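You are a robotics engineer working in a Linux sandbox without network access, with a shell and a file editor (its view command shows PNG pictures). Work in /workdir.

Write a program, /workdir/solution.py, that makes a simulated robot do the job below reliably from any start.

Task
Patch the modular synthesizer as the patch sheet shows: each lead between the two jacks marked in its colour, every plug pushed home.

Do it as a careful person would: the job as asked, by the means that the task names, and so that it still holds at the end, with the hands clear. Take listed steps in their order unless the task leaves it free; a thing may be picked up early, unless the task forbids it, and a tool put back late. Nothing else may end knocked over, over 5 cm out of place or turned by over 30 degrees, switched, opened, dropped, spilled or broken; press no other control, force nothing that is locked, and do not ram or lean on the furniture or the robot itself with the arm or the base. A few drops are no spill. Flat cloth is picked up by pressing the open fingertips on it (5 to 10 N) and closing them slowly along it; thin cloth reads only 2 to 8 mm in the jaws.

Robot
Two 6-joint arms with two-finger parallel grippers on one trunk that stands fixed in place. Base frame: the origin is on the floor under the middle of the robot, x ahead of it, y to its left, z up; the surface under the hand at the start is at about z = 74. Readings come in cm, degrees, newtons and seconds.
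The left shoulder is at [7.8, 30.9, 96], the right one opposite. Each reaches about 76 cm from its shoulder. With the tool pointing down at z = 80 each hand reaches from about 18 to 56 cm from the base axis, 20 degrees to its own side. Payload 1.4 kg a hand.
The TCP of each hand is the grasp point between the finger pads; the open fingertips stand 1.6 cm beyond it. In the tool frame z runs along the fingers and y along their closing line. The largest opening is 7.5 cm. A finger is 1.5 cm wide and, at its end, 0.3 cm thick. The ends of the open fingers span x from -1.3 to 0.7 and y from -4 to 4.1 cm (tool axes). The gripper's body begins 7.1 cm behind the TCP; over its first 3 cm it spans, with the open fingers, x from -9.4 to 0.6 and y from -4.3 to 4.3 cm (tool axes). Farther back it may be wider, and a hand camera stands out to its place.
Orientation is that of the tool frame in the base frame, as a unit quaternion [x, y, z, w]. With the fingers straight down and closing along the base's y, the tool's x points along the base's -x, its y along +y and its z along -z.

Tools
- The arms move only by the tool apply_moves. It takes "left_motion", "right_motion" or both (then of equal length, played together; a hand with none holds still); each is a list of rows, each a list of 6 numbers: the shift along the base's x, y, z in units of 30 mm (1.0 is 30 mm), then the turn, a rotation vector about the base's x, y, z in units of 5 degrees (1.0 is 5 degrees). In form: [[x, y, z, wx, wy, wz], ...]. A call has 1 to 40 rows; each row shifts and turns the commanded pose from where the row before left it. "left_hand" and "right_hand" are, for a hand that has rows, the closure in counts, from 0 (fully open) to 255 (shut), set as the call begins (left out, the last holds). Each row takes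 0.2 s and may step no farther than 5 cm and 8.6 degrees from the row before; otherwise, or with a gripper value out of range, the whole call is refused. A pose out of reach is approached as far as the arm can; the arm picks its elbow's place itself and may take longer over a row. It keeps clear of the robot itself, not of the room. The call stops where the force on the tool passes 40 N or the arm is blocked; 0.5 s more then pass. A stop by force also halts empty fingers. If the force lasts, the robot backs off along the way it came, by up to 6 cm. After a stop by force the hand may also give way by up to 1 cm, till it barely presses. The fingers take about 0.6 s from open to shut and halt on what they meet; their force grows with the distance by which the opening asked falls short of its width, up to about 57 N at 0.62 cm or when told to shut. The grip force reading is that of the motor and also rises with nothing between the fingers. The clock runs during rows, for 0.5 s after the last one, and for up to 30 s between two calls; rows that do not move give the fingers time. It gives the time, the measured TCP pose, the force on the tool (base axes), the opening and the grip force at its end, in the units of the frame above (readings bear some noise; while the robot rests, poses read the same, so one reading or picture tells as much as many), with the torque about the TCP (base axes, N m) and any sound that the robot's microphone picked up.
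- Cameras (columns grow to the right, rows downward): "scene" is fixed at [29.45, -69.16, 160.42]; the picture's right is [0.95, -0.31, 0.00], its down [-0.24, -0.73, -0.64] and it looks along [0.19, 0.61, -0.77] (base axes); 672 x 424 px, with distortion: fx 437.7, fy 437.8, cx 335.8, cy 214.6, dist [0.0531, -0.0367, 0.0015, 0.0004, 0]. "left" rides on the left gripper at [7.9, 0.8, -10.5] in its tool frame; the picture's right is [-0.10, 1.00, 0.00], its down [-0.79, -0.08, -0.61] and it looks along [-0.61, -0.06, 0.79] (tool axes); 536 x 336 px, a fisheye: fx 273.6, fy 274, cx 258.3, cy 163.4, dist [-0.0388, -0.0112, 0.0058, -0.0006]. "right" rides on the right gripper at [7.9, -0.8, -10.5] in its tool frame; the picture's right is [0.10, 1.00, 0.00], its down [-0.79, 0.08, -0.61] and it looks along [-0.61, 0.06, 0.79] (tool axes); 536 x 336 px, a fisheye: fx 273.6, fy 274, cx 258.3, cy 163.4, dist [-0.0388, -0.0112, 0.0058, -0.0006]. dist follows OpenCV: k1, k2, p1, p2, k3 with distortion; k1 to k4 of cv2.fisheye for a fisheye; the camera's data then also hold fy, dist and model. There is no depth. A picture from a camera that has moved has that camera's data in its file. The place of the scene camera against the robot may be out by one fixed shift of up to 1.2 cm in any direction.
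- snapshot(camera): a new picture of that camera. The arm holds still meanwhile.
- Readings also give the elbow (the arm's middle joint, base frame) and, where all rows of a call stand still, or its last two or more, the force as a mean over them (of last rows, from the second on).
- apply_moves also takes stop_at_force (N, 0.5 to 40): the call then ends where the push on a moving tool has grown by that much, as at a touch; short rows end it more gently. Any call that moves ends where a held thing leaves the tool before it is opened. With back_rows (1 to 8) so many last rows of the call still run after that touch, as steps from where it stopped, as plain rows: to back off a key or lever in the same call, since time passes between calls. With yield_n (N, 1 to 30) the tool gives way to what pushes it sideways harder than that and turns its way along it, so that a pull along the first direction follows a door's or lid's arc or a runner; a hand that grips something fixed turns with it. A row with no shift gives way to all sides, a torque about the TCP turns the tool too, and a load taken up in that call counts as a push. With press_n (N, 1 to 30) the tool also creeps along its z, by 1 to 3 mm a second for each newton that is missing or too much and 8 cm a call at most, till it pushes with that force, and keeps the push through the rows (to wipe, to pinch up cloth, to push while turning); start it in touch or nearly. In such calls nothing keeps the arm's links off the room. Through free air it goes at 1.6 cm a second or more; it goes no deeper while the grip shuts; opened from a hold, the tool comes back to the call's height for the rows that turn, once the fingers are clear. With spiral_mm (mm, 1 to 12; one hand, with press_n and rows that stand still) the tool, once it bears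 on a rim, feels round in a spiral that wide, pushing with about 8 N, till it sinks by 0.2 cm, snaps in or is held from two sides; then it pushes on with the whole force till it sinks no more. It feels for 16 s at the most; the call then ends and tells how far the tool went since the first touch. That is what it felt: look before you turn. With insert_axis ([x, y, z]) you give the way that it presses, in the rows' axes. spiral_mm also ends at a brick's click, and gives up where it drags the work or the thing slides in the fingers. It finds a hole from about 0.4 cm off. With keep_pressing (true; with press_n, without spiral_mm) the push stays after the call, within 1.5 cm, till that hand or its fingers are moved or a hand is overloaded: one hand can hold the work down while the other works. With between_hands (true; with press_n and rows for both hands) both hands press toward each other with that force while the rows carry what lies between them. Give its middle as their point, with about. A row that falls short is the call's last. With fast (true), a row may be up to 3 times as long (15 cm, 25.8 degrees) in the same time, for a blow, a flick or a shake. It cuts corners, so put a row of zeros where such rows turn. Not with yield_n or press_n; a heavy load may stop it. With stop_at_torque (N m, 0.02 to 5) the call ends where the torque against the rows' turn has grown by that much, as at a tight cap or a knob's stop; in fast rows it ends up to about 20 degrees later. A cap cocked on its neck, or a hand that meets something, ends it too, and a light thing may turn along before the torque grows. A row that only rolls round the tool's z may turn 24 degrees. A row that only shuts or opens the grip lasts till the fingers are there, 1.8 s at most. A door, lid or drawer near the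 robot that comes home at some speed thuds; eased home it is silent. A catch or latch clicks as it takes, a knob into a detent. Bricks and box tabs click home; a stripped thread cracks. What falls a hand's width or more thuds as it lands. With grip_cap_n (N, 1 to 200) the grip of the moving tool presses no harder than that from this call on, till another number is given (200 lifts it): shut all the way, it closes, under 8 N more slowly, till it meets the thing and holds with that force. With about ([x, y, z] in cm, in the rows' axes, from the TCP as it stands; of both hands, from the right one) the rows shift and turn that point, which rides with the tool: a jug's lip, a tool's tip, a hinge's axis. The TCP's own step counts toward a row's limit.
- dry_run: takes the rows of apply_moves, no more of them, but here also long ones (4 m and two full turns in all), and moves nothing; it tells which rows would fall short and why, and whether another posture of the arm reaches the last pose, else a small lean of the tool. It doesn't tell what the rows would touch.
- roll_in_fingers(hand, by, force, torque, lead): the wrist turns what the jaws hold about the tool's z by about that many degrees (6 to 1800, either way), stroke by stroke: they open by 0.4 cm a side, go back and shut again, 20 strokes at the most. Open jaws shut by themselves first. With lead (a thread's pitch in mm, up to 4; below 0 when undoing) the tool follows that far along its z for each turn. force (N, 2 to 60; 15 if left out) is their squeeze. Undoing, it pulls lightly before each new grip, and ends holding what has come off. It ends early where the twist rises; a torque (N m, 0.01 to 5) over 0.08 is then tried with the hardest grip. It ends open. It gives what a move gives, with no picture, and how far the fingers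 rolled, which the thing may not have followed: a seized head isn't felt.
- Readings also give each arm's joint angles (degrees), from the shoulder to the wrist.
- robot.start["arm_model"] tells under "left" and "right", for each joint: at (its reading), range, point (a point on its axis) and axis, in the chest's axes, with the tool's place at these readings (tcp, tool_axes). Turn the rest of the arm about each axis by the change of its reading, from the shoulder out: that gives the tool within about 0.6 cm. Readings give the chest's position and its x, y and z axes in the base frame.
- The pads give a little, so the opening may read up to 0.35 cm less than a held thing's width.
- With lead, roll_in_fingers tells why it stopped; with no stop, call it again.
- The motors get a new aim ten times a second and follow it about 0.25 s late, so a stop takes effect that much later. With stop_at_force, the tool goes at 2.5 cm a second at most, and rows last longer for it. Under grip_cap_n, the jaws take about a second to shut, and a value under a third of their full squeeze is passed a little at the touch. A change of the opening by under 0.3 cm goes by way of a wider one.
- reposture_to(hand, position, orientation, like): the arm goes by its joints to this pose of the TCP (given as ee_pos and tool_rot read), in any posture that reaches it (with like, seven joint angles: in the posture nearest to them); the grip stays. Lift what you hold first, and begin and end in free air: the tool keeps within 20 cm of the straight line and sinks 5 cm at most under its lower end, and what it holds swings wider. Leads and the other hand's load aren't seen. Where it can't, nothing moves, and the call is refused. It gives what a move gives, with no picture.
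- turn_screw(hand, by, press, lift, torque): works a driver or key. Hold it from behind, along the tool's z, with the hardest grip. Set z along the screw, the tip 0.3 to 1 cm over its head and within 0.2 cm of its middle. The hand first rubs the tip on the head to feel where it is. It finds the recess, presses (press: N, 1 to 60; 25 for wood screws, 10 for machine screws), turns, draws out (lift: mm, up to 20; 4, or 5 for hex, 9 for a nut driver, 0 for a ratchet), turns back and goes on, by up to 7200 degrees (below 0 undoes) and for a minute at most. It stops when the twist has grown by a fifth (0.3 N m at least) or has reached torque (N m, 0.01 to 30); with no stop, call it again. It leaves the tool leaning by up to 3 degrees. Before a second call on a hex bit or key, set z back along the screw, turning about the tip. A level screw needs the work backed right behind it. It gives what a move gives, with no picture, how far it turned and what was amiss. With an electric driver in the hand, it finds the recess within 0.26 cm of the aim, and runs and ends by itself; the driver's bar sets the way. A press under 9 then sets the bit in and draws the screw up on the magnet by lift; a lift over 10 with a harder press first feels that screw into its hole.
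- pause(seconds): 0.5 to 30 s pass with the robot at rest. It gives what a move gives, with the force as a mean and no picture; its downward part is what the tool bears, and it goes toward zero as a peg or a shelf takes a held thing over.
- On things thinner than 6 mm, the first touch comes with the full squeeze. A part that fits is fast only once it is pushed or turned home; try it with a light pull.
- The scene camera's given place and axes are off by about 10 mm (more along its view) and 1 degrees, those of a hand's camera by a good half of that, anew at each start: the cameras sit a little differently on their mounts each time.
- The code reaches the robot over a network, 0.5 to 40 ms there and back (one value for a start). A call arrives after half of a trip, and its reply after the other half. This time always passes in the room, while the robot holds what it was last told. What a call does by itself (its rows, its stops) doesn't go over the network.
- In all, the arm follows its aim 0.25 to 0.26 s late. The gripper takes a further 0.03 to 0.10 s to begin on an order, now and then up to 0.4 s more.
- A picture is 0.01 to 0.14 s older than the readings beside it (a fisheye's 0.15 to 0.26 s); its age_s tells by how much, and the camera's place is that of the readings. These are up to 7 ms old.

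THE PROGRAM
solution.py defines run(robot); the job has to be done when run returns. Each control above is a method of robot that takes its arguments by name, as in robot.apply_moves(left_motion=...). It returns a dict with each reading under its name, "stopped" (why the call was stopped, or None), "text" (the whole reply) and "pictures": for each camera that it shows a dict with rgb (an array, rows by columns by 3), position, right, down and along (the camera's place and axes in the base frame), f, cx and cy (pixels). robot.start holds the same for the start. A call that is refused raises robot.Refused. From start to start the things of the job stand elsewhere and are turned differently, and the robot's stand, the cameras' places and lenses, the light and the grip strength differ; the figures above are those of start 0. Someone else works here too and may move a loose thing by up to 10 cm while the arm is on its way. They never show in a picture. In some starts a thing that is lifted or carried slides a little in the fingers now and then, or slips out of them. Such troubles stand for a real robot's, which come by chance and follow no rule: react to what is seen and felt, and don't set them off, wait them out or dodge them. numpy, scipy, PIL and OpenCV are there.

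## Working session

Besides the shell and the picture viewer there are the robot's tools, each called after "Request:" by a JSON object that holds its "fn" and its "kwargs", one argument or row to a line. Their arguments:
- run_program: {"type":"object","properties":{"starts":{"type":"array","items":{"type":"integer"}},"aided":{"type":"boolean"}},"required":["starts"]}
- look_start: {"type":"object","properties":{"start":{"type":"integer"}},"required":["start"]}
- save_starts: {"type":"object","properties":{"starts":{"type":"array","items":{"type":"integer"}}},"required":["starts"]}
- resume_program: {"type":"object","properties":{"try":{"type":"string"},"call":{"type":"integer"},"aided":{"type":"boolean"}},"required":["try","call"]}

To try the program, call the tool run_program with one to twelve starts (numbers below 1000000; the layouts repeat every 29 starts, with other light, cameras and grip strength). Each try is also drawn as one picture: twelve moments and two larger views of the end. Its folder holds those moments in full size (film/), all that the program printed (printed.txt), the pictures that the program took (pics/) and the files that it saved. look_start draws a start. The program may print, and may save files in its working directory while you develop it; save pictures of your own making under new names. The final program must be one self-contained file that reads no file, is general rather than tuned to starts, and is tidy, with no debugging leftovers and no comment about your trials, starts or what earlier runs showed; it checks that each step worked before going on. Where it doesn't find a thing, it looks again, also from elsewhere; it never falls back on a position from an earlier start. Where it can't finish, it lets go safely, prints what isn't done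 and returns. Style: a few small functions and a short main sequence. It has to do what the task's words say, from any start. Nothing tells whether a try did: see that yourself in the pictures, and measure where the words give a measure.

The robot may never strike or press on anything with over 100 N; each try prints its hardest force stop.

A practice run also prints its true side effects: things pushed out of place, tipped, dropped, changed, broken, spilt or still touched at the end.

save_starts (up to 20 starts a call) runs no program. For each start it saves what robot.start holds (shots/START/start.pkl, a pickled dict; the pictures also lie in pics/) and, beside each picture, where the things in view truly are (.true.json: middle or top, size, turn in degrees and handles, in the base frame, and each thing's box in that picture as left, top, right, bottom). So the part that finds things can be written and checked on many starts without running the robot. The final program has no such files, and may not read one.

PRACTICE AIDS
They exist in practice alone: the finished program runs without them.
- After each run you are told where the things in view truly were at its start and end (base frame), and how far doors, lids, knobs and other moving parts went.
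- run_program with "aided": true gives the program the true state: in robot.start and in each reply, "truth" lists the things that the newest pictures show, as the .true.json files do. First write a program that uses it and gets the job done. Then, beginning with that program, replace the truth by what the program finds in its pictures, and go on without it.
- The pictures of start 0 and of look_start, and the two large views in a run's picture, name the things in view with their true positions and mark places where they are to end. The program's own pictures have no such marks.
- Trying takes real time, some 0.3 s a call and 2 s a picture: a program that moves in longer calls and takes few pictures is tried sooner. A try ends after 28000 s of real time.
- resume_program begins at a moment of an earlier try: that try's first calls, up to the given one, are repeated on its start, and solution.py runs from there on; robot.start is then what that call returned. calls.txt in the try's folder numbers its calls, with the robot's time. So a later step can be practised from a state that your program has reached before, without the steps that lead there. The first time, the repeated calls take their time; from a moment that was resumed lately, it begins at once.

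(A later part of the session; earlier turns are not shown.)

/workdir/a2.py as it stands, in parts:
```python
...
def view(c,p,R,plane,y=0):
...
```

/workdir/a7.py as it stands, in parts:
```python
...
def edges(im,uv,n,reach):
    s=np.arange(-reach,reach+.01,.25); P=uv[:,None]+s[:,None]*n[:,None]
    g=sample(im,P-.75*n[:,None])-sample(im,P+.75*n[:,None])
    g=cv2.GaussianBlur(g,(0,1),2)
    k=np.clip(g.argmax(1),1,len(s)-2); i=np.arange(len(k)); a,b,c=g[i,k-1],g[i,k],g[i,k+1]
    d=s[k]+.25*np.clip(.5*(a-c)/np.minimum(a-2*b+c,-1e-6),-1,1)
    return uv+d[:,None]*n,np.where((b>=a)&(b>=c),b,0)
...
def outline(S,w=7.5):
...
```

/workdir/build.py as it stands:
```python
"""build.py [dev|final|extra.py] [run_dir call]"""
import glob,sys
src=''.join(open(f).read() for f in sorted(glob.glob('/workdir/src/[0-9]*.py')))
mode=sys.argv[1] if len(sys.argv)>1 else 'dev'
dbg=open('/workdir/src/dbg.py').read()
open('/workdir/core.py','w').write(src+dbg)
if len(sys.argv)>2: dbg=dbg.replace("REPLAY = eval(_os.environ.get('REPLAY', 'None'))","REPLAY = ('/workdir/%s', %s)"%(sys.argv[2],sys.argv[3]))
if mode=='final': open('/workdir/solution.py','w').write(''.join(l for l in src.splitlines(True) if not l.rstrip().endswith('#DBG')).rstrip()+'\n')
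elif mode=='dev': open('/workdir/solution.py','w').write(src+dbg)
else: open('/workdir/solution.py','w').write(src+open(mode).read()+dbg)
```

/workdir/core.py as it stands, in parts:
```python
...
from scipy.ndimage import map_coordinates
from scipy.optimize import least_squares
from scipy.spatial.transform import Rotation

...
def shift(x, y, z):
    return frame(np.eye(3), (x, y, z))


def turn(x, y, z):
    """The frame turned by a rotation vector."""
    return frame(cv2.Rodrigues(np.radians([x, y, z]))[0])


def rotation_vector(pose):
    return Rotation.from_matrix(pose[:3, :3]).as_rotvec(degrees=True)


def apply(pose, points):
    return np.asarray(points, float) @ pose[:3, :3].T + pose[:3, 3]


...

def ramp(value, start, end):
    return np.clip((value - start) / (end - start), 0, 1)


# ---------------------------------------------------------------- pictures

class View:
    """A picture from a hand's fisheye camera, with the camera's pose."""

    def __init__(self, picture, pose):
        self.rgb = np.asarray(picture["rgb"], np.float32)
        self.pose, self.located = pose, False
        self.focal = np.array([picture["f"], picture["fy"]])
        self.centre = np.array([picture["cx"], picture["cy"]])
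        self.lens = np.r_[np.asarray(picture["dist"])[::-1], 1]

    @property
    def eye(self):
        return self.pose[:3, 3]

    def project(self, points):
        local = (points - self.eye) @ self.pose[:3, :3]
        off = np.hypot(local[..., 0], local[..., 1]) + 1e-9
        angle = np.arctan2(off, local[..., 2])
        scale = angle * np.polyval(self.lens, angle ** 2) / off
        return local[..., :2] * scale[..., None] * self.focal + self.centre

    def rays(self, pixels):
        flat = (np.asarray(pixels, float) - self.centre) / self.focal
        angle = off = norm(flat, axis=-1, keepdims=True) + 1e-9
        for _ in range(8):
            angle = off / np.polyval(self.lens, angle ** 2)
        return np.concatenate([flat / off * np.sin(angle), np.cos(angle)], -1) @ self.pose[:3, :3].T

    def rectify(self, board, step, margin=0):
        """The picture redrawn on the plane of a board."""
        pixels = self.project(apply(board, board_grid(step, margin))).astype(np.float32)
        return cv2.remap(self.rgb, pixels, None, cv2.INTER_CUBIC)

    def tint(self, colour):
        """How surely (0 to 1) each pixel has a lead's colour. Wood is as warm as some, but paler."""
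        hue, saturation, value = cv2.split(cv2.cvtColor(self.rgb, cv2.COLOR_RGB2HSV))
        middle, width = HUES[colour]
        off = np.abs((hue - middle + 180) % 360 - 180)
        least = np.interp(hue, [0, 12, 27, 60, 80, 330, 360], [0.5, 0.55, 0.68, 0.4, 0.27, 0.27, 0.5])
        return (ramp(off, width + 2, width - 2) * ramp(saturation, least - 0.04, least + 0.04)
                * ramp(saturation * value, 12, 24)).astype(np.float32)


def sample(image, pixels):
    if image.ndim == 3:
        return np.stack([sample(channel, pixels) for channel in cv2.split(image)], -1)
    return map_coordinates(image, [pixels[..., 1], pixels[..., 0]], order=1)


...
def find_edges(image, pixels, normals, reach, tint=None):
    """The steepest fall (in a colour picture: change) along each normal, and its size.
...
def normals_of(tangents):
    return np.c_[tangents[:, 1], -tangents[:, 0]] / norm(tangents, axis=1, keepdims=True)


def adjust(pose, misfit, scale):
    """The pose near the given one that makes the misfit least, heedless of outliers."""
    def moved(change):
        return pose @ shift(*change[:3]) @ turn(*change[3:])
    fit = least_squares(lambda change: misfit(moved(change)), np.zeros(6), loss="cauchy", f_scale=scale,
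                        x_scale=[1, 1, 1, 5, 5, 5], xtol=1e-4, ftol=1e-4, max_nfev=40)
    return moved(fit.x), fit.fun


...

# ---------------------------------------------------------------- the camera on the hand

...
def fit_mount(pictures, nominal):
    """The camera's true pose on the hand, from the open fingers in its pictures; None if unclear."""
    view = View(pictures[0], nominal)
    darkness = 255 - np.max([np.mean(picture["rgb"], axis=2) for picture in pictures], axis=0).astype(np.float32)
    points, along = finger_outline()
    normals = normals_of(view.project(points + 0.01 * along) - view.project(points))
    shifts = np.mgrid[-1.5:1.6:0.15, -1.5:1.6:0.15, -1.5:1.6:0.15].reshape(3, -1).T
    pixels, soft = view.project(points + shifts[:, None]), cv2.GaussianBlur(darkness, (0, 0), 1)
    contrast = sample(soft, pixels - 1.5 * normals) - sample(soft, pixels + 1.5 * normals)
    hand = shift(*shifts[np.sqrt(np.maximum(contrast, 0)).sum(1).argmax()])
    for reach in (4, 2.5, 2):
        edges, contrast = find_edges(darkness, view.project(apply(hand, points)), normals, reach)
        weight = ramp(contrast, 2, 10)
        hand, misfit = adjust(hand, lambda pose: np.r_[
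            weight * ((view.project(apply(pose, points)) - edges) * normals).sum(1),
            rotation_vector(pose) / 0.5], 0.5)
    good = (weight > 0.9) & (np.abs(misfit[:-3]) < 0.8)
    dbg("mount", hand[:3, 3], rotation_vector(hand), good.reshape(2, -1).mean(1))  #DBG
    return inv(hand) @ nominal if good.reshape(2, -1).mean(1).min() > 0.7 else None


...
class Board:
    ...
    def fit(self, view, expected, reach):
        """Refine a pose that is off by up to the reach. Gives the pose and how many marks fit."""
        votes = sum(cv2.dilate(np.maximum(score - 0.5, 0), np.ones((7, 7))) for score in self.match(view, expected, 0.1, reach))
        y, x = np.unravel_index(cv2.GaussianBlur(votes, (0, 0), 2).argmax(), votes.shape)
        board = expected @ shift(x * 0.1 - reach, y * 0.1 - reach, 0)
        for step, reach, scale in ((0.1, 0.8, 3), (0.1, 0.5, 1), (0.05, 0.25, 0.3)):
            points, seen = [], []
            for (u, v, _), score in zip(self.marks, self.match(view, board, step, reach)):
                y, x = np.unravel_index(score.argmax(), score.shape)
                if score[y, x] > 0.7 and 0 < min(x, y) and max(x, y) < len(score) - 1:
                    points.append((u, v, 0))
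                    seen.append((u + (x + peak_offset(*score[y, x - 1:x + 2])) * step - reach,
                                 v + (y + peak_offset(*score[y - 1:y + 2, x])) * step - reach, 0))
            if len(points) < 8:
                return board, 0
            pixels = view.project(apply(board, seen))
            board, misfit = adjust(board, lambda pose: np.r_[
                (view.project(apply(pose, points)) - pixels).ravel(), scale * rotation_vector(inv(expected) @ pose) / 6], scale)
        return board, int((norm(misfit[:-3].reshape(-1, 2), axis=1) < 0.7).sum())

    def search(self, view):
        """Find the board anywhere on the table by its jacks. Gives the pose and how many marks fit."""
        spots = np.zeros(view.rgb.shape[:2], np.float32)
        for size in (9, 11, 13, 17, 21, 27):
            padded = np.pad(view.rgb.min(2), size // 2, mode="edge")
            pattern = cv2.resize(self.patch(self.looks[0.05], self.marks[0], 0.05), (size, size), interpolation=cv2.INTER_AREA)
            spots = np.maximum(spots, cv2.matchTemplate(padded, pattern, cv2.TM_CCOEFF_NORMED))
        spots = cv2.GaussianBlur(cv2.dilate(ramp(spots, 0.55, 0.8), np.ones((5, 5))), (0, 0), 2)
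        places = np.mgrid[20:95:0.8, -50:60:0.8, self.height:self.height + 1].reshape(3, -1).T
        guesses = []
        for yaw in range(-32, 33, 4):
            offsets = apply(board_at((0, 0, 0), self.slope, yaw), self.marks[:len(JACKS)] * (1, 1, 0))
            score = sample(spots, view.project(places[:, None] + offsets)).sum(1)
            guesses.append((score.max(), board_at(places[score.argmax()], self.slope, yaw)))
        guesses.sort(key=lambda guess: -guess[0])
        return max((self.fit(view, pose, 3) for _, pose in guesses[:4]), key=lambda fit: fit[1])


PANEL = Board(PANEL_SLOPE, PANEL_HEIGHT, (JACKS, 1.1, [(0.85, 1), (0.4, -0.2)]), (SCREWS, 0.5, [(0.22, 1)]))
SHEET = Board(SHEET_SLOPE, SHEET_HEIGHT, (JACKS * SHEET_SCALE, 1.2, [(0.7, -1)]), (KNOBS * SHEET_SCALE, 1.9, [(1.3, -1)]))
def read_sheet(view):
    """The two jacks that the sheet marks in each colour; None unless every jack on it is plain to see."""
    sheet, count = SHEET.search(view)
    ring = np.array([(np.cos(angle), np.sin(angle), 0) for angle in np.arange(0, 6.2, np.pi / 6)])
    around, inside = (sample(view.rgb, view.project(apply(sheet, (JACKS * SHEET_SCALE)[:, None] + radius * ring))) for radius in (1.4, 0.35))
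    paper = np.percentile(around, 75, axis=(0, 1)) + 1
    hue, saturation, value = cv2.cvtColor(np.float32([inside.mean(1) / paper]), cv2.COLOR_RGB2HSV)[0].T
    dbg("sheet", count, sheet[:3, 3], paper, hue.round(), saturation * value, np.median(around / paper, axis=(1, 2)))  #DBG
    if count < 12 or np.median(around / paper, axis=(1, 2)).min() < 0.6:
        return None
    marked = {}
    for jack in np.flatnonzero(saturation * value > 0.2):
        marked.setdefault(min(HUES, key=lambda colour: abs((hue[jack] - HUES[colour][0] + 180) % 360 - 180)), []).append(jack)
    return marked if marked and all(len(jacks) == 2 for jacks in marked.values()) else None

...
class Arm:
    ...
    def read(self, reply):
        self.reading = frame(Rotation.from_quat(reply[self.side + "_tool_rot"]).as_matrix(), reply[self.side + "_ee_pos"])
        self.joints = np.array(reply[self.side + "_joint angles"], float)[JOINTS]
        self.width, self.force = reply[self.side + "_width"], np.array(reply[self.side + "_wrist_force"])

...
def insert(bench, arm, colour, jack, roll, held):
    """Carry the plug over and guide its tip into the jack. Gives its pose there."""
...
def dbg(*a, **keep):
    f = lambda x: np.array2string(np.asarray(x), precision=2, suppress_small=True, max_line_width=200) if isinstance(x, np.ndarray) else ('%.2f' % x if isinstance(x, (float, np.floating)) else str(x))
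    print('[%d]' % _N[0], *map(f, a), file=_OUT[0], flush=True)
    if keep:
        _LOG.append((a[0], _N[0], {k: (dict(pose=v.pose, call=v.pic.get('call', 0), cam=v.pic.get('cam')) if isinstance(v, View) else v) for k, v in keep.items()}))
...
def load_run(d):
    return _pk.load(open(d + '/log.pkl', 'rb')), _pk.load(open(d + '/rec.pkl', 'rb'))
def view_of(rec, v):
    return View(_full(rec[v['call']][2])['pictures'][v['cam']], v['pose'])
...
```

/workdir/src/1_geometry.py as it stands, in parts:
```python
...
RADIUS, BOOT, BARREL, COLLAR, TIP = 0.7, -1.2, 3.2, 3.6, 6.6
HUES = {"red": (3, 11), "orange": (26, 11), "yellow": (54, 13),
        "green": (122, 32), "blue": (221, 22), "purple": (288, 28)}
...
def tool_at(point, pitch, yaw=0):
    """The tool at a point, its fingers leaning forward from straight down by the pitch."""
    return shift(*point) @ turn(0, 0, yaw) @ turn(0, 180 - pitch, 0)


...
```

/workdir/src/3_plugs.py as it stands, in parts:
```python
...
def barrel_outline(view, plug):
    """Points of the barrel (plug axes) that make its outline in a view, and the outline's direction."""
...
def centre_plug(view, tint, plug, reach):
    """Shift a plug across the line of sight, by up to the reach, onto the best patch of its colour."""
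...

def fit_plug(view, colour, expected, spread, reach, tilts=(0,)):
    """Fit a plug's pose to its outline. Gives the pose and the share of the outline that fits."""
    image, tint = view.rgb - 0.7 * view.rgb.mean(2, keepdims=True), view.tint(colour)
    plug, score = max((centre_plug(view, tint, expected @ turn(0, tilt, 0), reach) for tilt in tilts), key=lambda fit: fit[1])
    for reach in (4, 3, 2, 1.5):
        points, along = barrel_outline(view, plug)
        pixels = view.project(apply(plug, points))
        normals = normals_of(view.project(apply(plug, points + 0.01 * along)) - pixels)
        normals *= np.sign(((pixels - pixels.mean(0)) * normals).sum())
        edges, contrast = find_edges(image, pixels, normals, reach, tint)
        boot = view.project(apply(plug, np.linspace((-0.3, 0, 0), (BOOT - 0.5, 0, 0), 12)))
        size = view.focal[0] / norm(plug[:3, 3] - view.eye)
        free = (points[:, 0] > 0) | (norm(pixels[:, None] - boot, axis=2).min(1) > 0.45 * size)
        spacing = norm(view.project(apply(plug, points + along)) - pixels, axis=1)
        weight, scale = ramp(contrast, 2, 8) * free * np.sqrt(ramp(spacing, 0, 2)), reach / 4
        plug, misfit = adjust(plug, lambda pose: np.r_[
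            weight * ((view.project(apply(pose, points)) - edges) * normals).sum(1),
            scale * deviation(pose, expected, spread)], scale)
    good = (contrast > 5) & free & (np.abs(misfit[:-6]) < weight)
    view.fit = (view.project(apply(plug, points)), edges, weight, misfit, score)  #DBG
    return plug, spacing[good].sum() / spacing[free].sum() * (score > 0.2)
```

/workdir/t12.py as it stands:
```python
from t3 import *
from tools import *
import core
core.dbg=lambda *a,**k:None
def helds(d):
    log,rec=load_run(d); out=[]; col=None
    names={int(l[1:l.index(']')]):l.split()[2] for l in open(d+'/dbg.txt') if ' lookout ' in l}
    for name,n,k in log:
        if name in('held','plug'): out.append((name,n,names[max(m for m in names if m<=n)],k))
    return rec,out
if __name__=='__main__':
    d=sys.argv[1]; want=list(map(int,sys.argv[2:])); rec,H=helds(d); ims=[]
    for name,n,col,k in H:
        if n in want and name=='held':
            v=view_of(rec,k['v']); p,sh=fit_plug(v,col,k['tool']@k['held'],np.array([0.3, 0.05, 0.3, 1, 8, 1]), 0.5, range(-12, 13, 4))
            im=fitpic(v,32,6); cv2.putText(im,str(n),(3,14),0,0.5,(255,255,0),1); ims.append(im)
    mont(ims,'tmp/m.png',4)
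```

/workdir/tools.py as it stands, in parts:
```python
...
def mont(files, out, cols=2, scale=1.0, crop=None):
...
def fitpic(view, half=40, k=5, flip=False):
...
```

View /workdir/tmp/m.png

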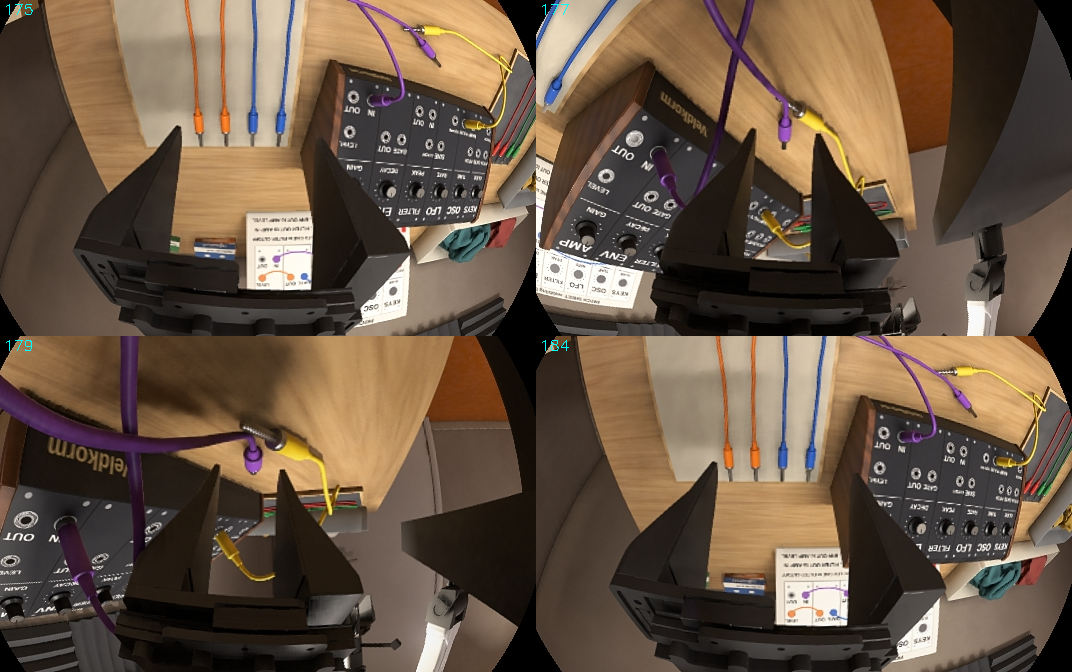

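View /workdir/tmp/m2.png

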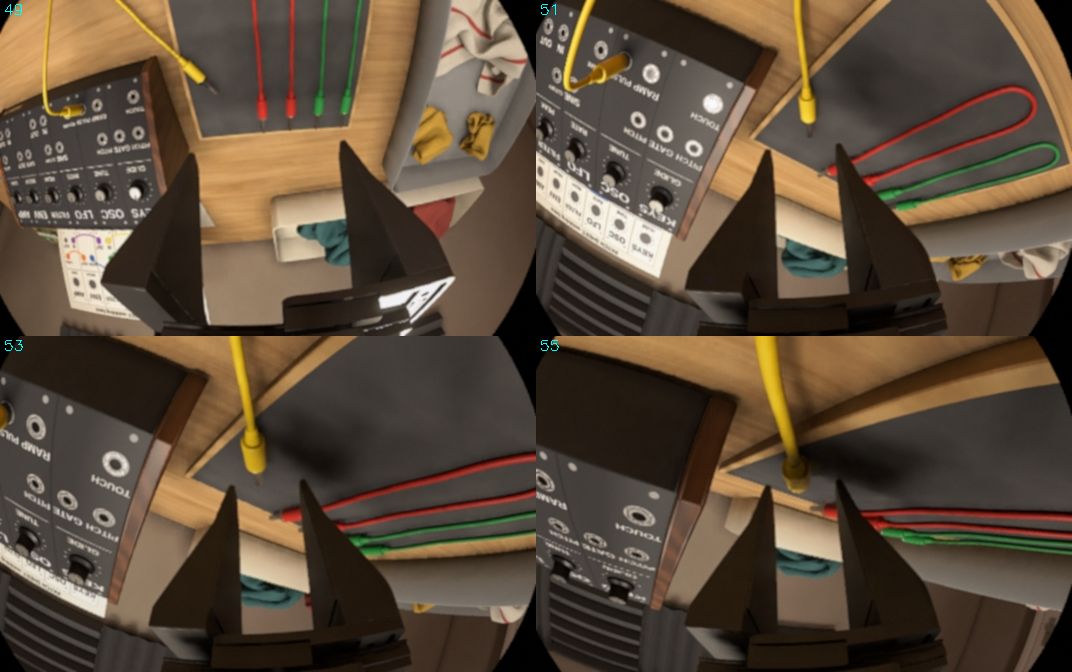

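```bash
cd /workdir
cp -r src src_016 && cp core.py core016.py && python3 - <<'EOF'
import re
s=open('src/1_geometry.py').read()
s=s.replace("from scipy.optimize import least_squares\n","")
s=s.replace('''def ramp(value, start, end):
    return np.clip((value - start) / (end - start), 0, 1)
''','''def ramp(value, start, end):
    return np.clip((value - start) / (end - start), 0, 1)


def nudge(change):
    """The frame for three shifts and three turns."""
    return shift(*change[:3]) @ turn(*change[3:])


def difference(pose, expected):
    """The three shifts and three turns that lead from an expected pose to a pose."""
    between = inv(expected) @ pose
    return np.r_[between[:3, 3], rotation_vector(between)]


def spread(*deviations):
    """The covariance of quantities with these standard deviations."""
    return np.diag(np.square(deviations))


def linearise(function, at):
    value = function(at)
    return value, np.transpose([(function(at + step) - value) * 1000 for step in np.eye(len(at)) / 1000])


def adjust(pose, misfit, expected, doubt):
    """Make a pose's misfit least, heedless of outliers, given where it is expected and with what covariance.

    Gives the pose and its covariance.
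    """
    for _ in range(5):
        miss, slope = linearise(lambda change: misfit(pose @ nudge(change)), np.zeros(6))
        weighted = slope.T / (1 + miss ** 2)
        covariance = inv(weighted @ slope + inv(doubt))
        pose = pose @ nudge(-covariance @ (weighted @ miss + inv(doubt) @ difference(pose, expected)))
    return pose, covariance
''')
open('src/1_geometry.py','w').write(s)

s=open('src/2_vision.py').read()
a=s.index('def adjust('); b=s.index('# ---------------------------------------------------------------- the camera on the hand')
s=s[:a]+s[b:]
s=s.replace("/ norm(tangents, axis=1, keepdims=True)\n","/ (norm(tangents, axis=1, keepdims=True) + 1e-12)\n")
s=s.replace('''        weight = ramp(contrast, 2, 10)
        hand, misfit = adjust(hand, lambda pose: np.r_[
            weight * ((view.project(apply(pose, points)) - edges) * normals).sum(1),
            rotation_vector(pose) / 0.5], 0.5)
    good = (weight > 0.9) & (np.abs(misfit[:-3]) < 0.8)
''','''        hand, _ = adjust(hand, lambda pose: 2 * ramp(contrast, 2, 10) * view.gaps(apply(pose, points), edges, normals),
                         np.eye(4), spread(2, 2, 2, 0.3, 0.3, 0.3))
    good = (contrast > 9) & (np.abs(view.gaps(apply(hand, points), edges, normals)) < 0.8)
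''')
s=s.replace('''    def rectify(self''','''    def gaps(self, points, edges, normals):
        """By how many pixels points lie outside their edges."""
        return ((self.project(points) - edges) * normals).sum(1)

    def rectify(self''')
s=s.replace('''    def tint(self, colour):
        """How surely (0 to 1) each pixel has a lead's colour. Wood is as warm as some, but paler."""''','''    def tint(self, colour, slack=0):
        """How surely (0 to 1) each pixel has a lead's hue, give or take the slack. Wood is as warm as some, but paler."""''')
s=s.replace("off = np.abs((hue - middle + 180) % 360 - 180)\n","off = np.abs((hue - middle + 180) % 360 - 180) - slack\n")
s=s.replace('''        """Refine a pose that is off by up to the reach. Gives the pose and how many marks fit."""''','''        """Refine a pose that is off by up to the reach. Gives how many marks fit, the pose and its covariance."""''')
s=s.replace('''                return board, 0
            pixels = view.project(apply(board, seen))
            board, misfit = adjust(board, lambda pose: np.r_[
                (view.project(apply(pose, points)) - pixels).ravel(), scale * rotation_vector(inv(expected) @ pose) / 6], scale)
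        return board, int((norm(misfit[:-3].reshape(-1, 2), axis=1) < 0.7).sum())
''','''                return 0, board, None
            pixels = view.project(apply(board, seen))
            board, doubt = adjust(board, lambda pose: (view.project(apply(pose, points)) - pixels).ravel() / scale,
                                  expected, spread(5, 5, 5, 6, 6, 6))
        return int((norm(view.project(apply(board, points)) - pixels, axis=1) < 0.7).sum()), board, doubt
''')
s=s.replace('"""Find the board anywhere on the table by its jacks. Gives the pose and how many marks fit."""','"""Find the board anywhere on the table by its jacks, and fit it."""')
s=s.replace("key=lambda fit: fit[1])\n\n\nPANEL","key=lambda fit: fit[0])\n\n\nPANEL")
s=s.replace("sheet, count = SHEET.search(view)","count, sheet, _ = SHEET.search(view)")
s=s.replace("self.pose, self.located = pose, False","self.pose = pose")
open('src/2_vision.py','w').write(s)
EOF
python3 - <<'EOF'
import sys; sys.path.insert(0,'/workdir')
import numpy as np, cv2
import core016 as c
c.dbg=lambda *a,**k:None
for d in ('runs/016_start0','runs/016_start1'):
    log,rec=c.load_run(d)
    names={int(l[1:l.index(']')]):l.split()[2] for l in open(d+'/dbg.txt') if ' lookout ' in l}
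    out={}
    for name,n,k in log:
        if name in('held','plug'):
            col=names[max(m for m in names if m<=n)]; v=c.view_of(rec,k['v'])
            P=c.apply(k['plug'],[(x,y,.62) for x in (.4,1,1.6) for y in (-.25,0,.25)]+[(0,y,.45) for y in (-.35,.35)])
            rgb=c.sample(v.rgb,v.project(P)); h=cv2.cvtColor(np.float32([rgb]),cv2.COLOR_RGB2HSV)[0]
            h[:,0]=(h[:,0]+30)%360-30
            out.setdefault((col,name),[]).append(np.r_[np.median(h[:9],0),h[9:].mean(0)])
    for k,v in out.items():
        v=np.array(v); print(d[-1],k,len(v),'min',v.min(0).round(2).tolist(),'max',v.max(0).round(2).tolist())
EOF
```

```text
0 ('yellow', 'plug') 9 min [40.86000061035156, 0.6700000166893005, 96.97000122070312, 38.72999954223633, 0.8100000023841858, 53.439998626708984] max [48.540000915527344, 0.8500000238418579, 253.39999389648438, 47.47999954223633, 1.0, 240.3800048828125]
0 ('yellow', 'held') 10 min [44.90999984741211, 0.6700000166893005, 146.6199951171875, 45.220001220703125, 0.6899999976158142, 150.6300048828125] max [45.970001220703125, 0.8199999928474426, 213.0800018310547, 45.97999954223633, 0.8799999952316284, 224.1199951171875]
0 ('purple', 'plug') 10 min [279.79998779296875, 0.3499999940395355, 45.650001525878906, 132.58999633789062, 0.5, 39.70000076293945] max [306.1499938964844, 0.5699999928474426, 182.22000122070312, 292.6099853515625, 0.6200000047683716, 131.1999969482422]
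0 ('purple', 'held') 17 min [276.9700012207031, 0.47999998927116394, 93.9800033569336, 276.8500061035156, 0.38999998569488525, 123.01000213623047] max [278.94000244140625, 0.5600000023841858, 128.22999572753906, 278.3900146484375, 0.44999998807907104, 182.0500030517578]
0 ('blue', 'plug') 15 min [221.44000244140625, 0.5299999713897705, 33.439998626708984, 221.27000427246094, 0.6800000071525574, 29.280000686645508] max [227.1199951171875, 0.7200000286102295, 158.02000427246094, 230.7899932861328, 0.7599999904632568, 117.37000274658203]
0 ('red', 'plug') 3 min [4.550000190734863, 0.6299999952316284, 88.5, 3.7799999713897705, 0.7900000214576721, 48.310001373291016] max [10.550000190734863, 0.7900000214576721, 193.42999267578125, 5.840000152587891, 0.8600000143051147, 146.5500030517578]
0 ('red', 'held') 32 min [4.389999866485596, 0.6299999952316284, 132.67999267578125, 3.700000047683716, 0.5899999737739563, 160.63999938964844] max [5.21999979019165, 0.75, 193.6300048828125, 4.809999942779541, 0.6899999976158142, 200.02999877929688]
0 ('orange', 'plug') 6 min [17.760000228881836, 0.6899999976158142, 94.70999908447266, 19.09000015258789, 0.8899999856948853, 52.189998626708984] max [23.760000228881836, 0.8700000047683716, 202.3000030517578, 22.780000686645508, 0.949999988079071, 173.9499969482422]
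0 ('orange', 'held') 11 min [23.559999465942383, 0.8600000143051147, 145.1300048828125, 22.200000762939453, 0.699999988079071, 214.1699981689453] max [24.350000381469727, 0.8899999856948853, 170.50999450683594, 22.829999923706055, 0.7599999904632568, 236.63999938964844]
1 ('yellow', 'plug') 15 min [38.97999954223633, 0.699999988079071, 104.19999694824219, 38.619998931884766, 0.7300000190734863, 64.3499984741211] max [50.5099983215332, 0.8700000047683716, 253.77999877929688, 49.369998931884766, 0.9399999976158142, 240.9199981689453]
1 ('yellow', 'held') 5 min [44.77000045776367, 0.7300000190734863, 143.5399932861328, 45.540000915527344, 0.7599999904632568, 211.0800018310547] max [45.650001525878906, 0.8999999761581421, 211.85000610351562, 45.81999969482422, 0.800000011920929, 219.24000549316406]
1 ('purple', 'plug') 3 min [287.8999938964844, 0.36000001430511475, 77.83000183105469, 290.9800109863281, 0.47999998927116394, 48.529998779296875] max [316.989990234375, 0.5299999713897705, 123.69000244140625, 303.17999267578125, 0.5299999713897705, 89.88999938964844]
```

```bash
cd /workdir && python3 - <<'EOF'
s=open('src/1_geometry.py').read()
s=s.replace('"orange": (26, 11), "yellow": (54, 13)','"orange": (24, 10), "yellow": (52, 15)')
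open('src/1_geometry.py','w').write(s)
s=open('src/3_plugs.py').read()
a=s.index('def fit_plug(')
s=s[:a]+'''def behind_fingers(view, points, tool, opening):
    """Which points the fingers hide in a view."""
    rays = points[:, None] + np.linspace(0, 0.5, 40)[:, None] * (view.eye - points[:, None])
    x, y, z = np.moveaxis(apply(inv(tool), rays), -1, 0)
    within = np.abs(np.abs(y) - opening / 2 - 0.3) < 0.3 + 0.15 * ramp(norm(rays - points[:, None], axis=2), 0, 1)
    return (within & (x < 0.85) & (z < 1.75) & (z < x + 2.2)).any(1)


def fit_plug(view, colour, expected, doubt, reach, tilts=(0,), hidden=lambda points: False):
    """Fit a plug's pose to its outline. Gives the share of the outline that fits, the pose and its covariance."""
    image, tint = view.rgb - 0.7 * view.rgb.mean(2, keepdims=True), view.tint(colour, slack=4)
    plug, score = max((centre_plug(view, tint, expected @ turn(0, tilt, 0), reach) for tilt in tilts), key=lambda fit: fit[1])
    for reach in (4, 3, 2, 1.5):
        points, along = barrel_outline(view, plug)
        pixels = view.project(apply(plug, points))
        normals = normals_of(view.project(apply(plug, points + 0.01 * along)) - pixels)
        normals *= np.sign(((pixels - pixels.mean(0)) * normals).sum())
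        edges, contrast = find_edges(image, pixels, normals, reach, tint)
        boot = view.project(apply(plug, np.linspace((-0.3, 0, 0), (BOOT - 0.5, 0, 0), 12)))
        size = view.focal[0] / norm(plug[:3, 3] - view.eye)
        free = (points[:, 0] > 0) | (norm(pixels[:, None] - boot, axis=2).min(1) > 0.45 * size)
        length = ramp(norm(view.project(apply(plug, points + along)) - pixels, axis=1), 0, 2) * free * (1 - hidden(apply(plug, points)))
        weight = ramp(contrast, 2, 8) * np.sqrt(length) * 4 / reach

        def misfit(pose):
            """Blur makes the outline swell or shrink, so its size counts for little."""
            gaps = view.gaps(apply(pose, points), edges, normals)
            return weight * (gaps - SHRINK * np.average(gaps, weights=weight ** 2 + 1e-9))
        plug, covariance = adjust(plug, misfit, expected, doubt)
    good = (contrast > 5) & (np.abs(view.gaps(apply(plug, points), edges, normals)) < 1.2)
    view.fit = (view.project(apply(plug, points)), edges, weight, view.gaps(apply(plug, points), edges, normals), score)  #DBG
    return length[good].sum() / (length.sum() + 1) * (score > 0.2), plug, covariance


SHRINK = 0.8
'''
open('src/3_plugs.py','w').write(s)
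EOF
python3 build.py dev && cat > t17.py <<'EOF'
from t12 import *
for d in sys.argv[1:]:
    rec,H=helds(d); ims=[]; held=None; lastn=-9; cnt=0
    for name,n,col,k in H:
        if name!='held': held=None; continue
        if held is None: held=inv(tool_at((-.1,0,1.1),48)); cnt=0
        cnt+=1
        if cnt>5 and cnt%6: continue
        v=view_of(rec,k['v']); side=k['v']['cam']; w=rec[n-1][2][side+'_width']
        sh,p,cov=fit_plug(v,col,k['tool']@held,spread(.1,.05,.3,.5,8,.7),.5,range(-12,13,4),lambda P:behind_fingers(v,P,k['tool'],w))
        g=inv(p)@k['tool']; g0=inv(k['plug'])@k['tool']
        print(n,col,'%.2f'%sh,g[:3,3].round(2),np.degrees(np.arcsin(g[0,[2,1]])).round(1),'gap %.2f'%np.average(v.fit[3],weights=v.fit[2]**2),'sd',np.sqrt(np.diag(cov))[[1,2,4,5]].round(2),'| old',g0[:3,3].round(2),np.degrees(np.arcsin(g0[0,[2,1]])).round(1))
        if cnt in (1,4):
            im=fitpic(v,30,5); cv2.putText(im,str(n),(3,14),0,0.5,(255,255,0),1); ims.append(im)
    mont(ims,'tmp/m%s.png'%d[-1],4)
EOF
python3 t17.py runs/016_start0 runs/016_start1
```

```text
26 yellow 0.94 [-0.08 -0.01  1.17] [47.   0.5] gap 0.10 sd [0.02 0.02 0.5  0.53] | old [-0.19  0.    1.19] [46.9  0.4]
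28 yellow 0.94 [-0.08 -0.01  1.17] [47.1  0.2] gap 0.08 sd [0.02 0.02 0.5  0.53] | old [-0.21  0.01  1.2 ] [46.8  0.3]
30 yellow 0.94 [-0.08 -0.01  1.16] [47.   0.3] gap 0.11 sd [0.02 0.02 0.48 0.47] | old [-0.24  0.01  1.2 ] [46.9 -0. ]
32 yellow 0.94 [-0.09 -0.01  1.16] [47.2 -0.1] gap 0.06 sd [0.02 0.02 0.48 0.46] | old [-0.22  0.01  1.19] [46.9 -0.1]
34 yellow 0.89 [-0.09 -0.01  1.16] [47.   0.2] gap 0.06 sd [0.02 0.02 0.51 0.53] | old [-0.24  0.01  1.19] [47.  -0.2]
60 yellow 0.94 [-0.09 -0.02  0.97] [46.5  0.4] gap 0.26 sd [0.02 0.02 0.53 0.52] | old [-1.58  0.06  1.42] [43.8 -3.8]
62 yellow 0.94 [-0.09 -0.02  0.99] [46.7 -0.1] gap 0.21 sd [0.02 0.02 0.52 0.47] | old [-1.66  0.04  1.5 ] [42.9 -4. ]
64 yellow 0.94 [-0.1  -0.02  0.99] [46.8 -0.1] gap 0.22 sd [0.02 0.02 0.52 0.52] | old [-1.7   0.05  1.57] [41.7 -3.9]
66 yellow 0.94 [-0.09 -0.02  0.99] [46.6 -0. ] gap 0.22 sd [0.02 0.03 0.56 0.48] | old [-1.76  0.05  1.62] [41.3 -3.8]
68 yellow 0.94 [-0.1  -0.02  0.99] [46.8  0. ] gap 0.22 sd [0.02 0.03 0.54 0.52] | old [-1.74  0.05  1.58] [41.9 -3.9]
111 purple 0.84 [-0.11 -0.02  1.16] [49.3 -0.1] gap -0.49 sd [0.01 0.04 1.1  0.38] | old [ 0.38 -0.01  1.08] [49.6  0.3]
113 purple 0.84 [-0.11 -0.02  1.17] [49.1 -0.4] gap -0.60 sd [0.01 0.04 0.98 0.33] | old [ 0.48 -0.01  1.07] [49.4  0.2]
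115 purple 0.60 [-0.13 -0.02  1.15] [50. -0.] gap -0.59 sd [0.01 0.03 0.97 0.49] | old [ 0.46 -0.02  1.06] [50.2  0.4]
117 purple 0.65 [-0.14 -0.02  1.15] [50.9  0.3] gap -0.59 sd [0.01 0.03 1.02 0.5 ] | old [ 0.48 -0.01  1.06] [50.5  0.3]
119 purple 0.89 [-0.1  -0.02  1.16] [49.1 -0.4] gap -0.45 sd [0.01 0.04 0.97 0.34] | old [ 0.45 -0.02  1.06] [49.6 -0. ]
121 purple 0.67 [-0.09 -0.01  1.17] [48.4 -0.2] gap -0.34 sd [0.01 0.04 1.28 0.38] | old [ 0.44 -0.02  1.07] [48.9  0.2]
148 purple 0.50 [-0.13 -0.01  0.73] [50.1 -0. ] gap 0.18 sd [0.01 0.02 0.81 0.68] | old [-1.09 -0.03  0.94] [47.7 -0.4]
150 purple 0.27 [-0.12  0.01  0.74] [48.4  0. ] gap 0.35 sd [0.04 0.1  2.55 0.63] | old [-1.15 -0.04  1.  ] [46.4 -0.4]
152 purple 0.69 [-0.12  0.01  0.73] [48.9 -1.1] gap 0.10 sd [0.01 0.02 0.72 0.41] | old [-1.13 -0.03  0.97] [47.2 -0.3]
154 purple 0.80 [-0.14  0.    0.74] [49.5 -0.5] gap 0.09 sd [0.01 0.02 0.6  0.39] | old [-1.01 -0.04  0.94] [47.3 -0.5]
156 purple 0.86 [-0.13 -0.    0.73] [49.5 -0.5] gap 0.18 sd [0.01 0.02 0.61 0.35] | old [-1.08 -0.04  0.94] [47.4 -0.6]
158 purple 0.77 [-0.11 -0.    0.79] [47.8 -0.6] gap 0.72 sd [0.01 0.04 1.21 0.42] | old [-1.13 -0.04  0.98] [47.1 -0.8]
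258 red 0.87 [-0.11 -0.    0.95] [48.5  0.1] gap 0.09 sd [0.02 0.02 0.54 0.54] | old [-0.19 -0.02  0.92] [49.1 -0.3]
260 red 0.87 [-0.11 -0.01  0.94] [48.4  0.2] gap 0.04 sd [0.02 0.02 0.55 0.55] | old [-0.48  0.    0.99] [49.9 -4.2]
262 red 0.94 [-0.12 -0.01  0.94] [48.3  0.1] gap 0.15 sd [0.02 0.02 0.48 0.53] | old [-0.54  0.    0.99] [50.1 -4.3]
264 red 0.87 [-0.11 -0.01  0.95] [48.3  0.4] gap 0.13 sd [0.02 0.02 0.51 0.53] | old [-0.64  0.    1.  ] [50.2 -4.4]
266 red 0.81 [-0.11 -0.01  0.94] [48.5  0.2] gap 0.09 sd [0.03 0.03 0.59 0.54] | old [-0.72  0.01  1.03] [49.6 -4.4]
268 red 0.94 [-0.11 -0.01  0.95] [48.3  0.2] gap 0.11 sd [0.02 0.02 0.5  0.53] | old [-0.71  0.01  1.03] [49.6 -4.3]
280 red 0.81 [-0.11 -0.01  0.95] [48.4  0.2] gap 0.10 sd [0.03 0.03 0.57 0.54] | old [-1.1   0.05  1.14] [48.4 -4. ]
292 red 0.87 [-0.11  0.    0.96] [48.   0.2] gap -0.02 sd [0.02 0.03 0.53 0.53] | old [-1.14  0.06  1.23] [45.7 -3.9]
304 red 0.87 [-0.11 -0.01  0.95] [48.2  0.3] gap 0.10 sd [0.02 0.02 0.52 0.53] | old [-1.07  0.07  1.22] [45.2 -4. ]
316 red 0.80 [-0.12 -0.01  0.93] [48.6  0. ] gap 0.01 sd [0.03 0.03 0.62 0.55] | old [-1.08  0.07  1.15] [47.7 -3.9]
365 orange 0.76 [ 0.05 -0.02  1.17] [42.1  0. ] gap -0.95 sd [0.01 0.05 1.16 0.37] | old [ 0.46 -0.02  1.08] [41.3  0.1]
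367 orange 0.88 [ 0.08 -0.02  1.22] [40.7  0. ] gap -0.58 sd [0.01 0.05 1.14 0.37] | old [ 0.6  -0.01  1.05] [41.2 -0. ]
369 orange 0.65 [ 0.07 -0.03  1.21] [41. -0.] gap -0.65 sd [0.01 0.05 1.23 0.4 ] | old [ 0.58 -0.01  1.05] [41.4  0.1]
371 orange 0.71 [ 0.06 -0.02  1.2 ] [41.2 -0. ] gap -0.79 sd [0.01 0.05 1.18 0.39] | old [ 0.63 -0.01  1.03] [41.6 -0.1]
373 orange 0.82 [ 0.06 -0.03  1.2 ] [41.4  0.1] gap -0.77 sd [0.01 0.05 1.16 0.41] | old [ 0.59 -0.01  1.04] [41.5 -0. ]
375 orange 0.72 [ 0.07 -0.03  1.21] [41.  -0.1] gap -0.66 sd [0.01 0.05 1.22 0.34] | old [ 0.61 -0.01  1.04] [41.6  0. ]
26 yellow 0.16 [-0.18 -0.02  1.49] [51.5  0. ] gap -0.72 sd [0.04 0.03 6.31 0.7 ] | old [ 0.55 -0.02  1.48] [60. -0.]
28 yellow 0.00 [-0.11 -0.01  1.51] [49. -0.] gap -1.28 sd [0.02 0.02 7.93 0.7 ] | old [ 0.67 -0.05  1.44] [53.6  1.9]
30 yellow 0.19 [-0.39 -0.03  1.42] [59.5  0.4] gap -0.87 sd [0.02 0.05 1.53 0.59] | old [ 0.89 -0.02  1.37] [48.8 -0.5]
32 yellow 0.19 [-0.06 -0.04  1.45] [46.7 -0. ] gap 0.27 sd [0.03 0.03 7.75 0.7 ] | old [ 0.87 -0.02  1.37] [48.4 -0.4]
34 yellow 0.00 [-0.11  0.01  1.48] [48.6 -0. ] gap -1.39 sd [0.05 0.13 7.99 0.7 ] | old [ 0.86 -0.01  1.38] [48.4 -1. ]
```

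```bash
cd /workdir && python3 -c "
from tools import *
a=cv2.imread('tmp/m0.png'); b=cv2.imread('tmp/m1.png')
cv2.imwrite('tmp/m.png',np.vstack([a,b]))"
```

```text
(no output)
```

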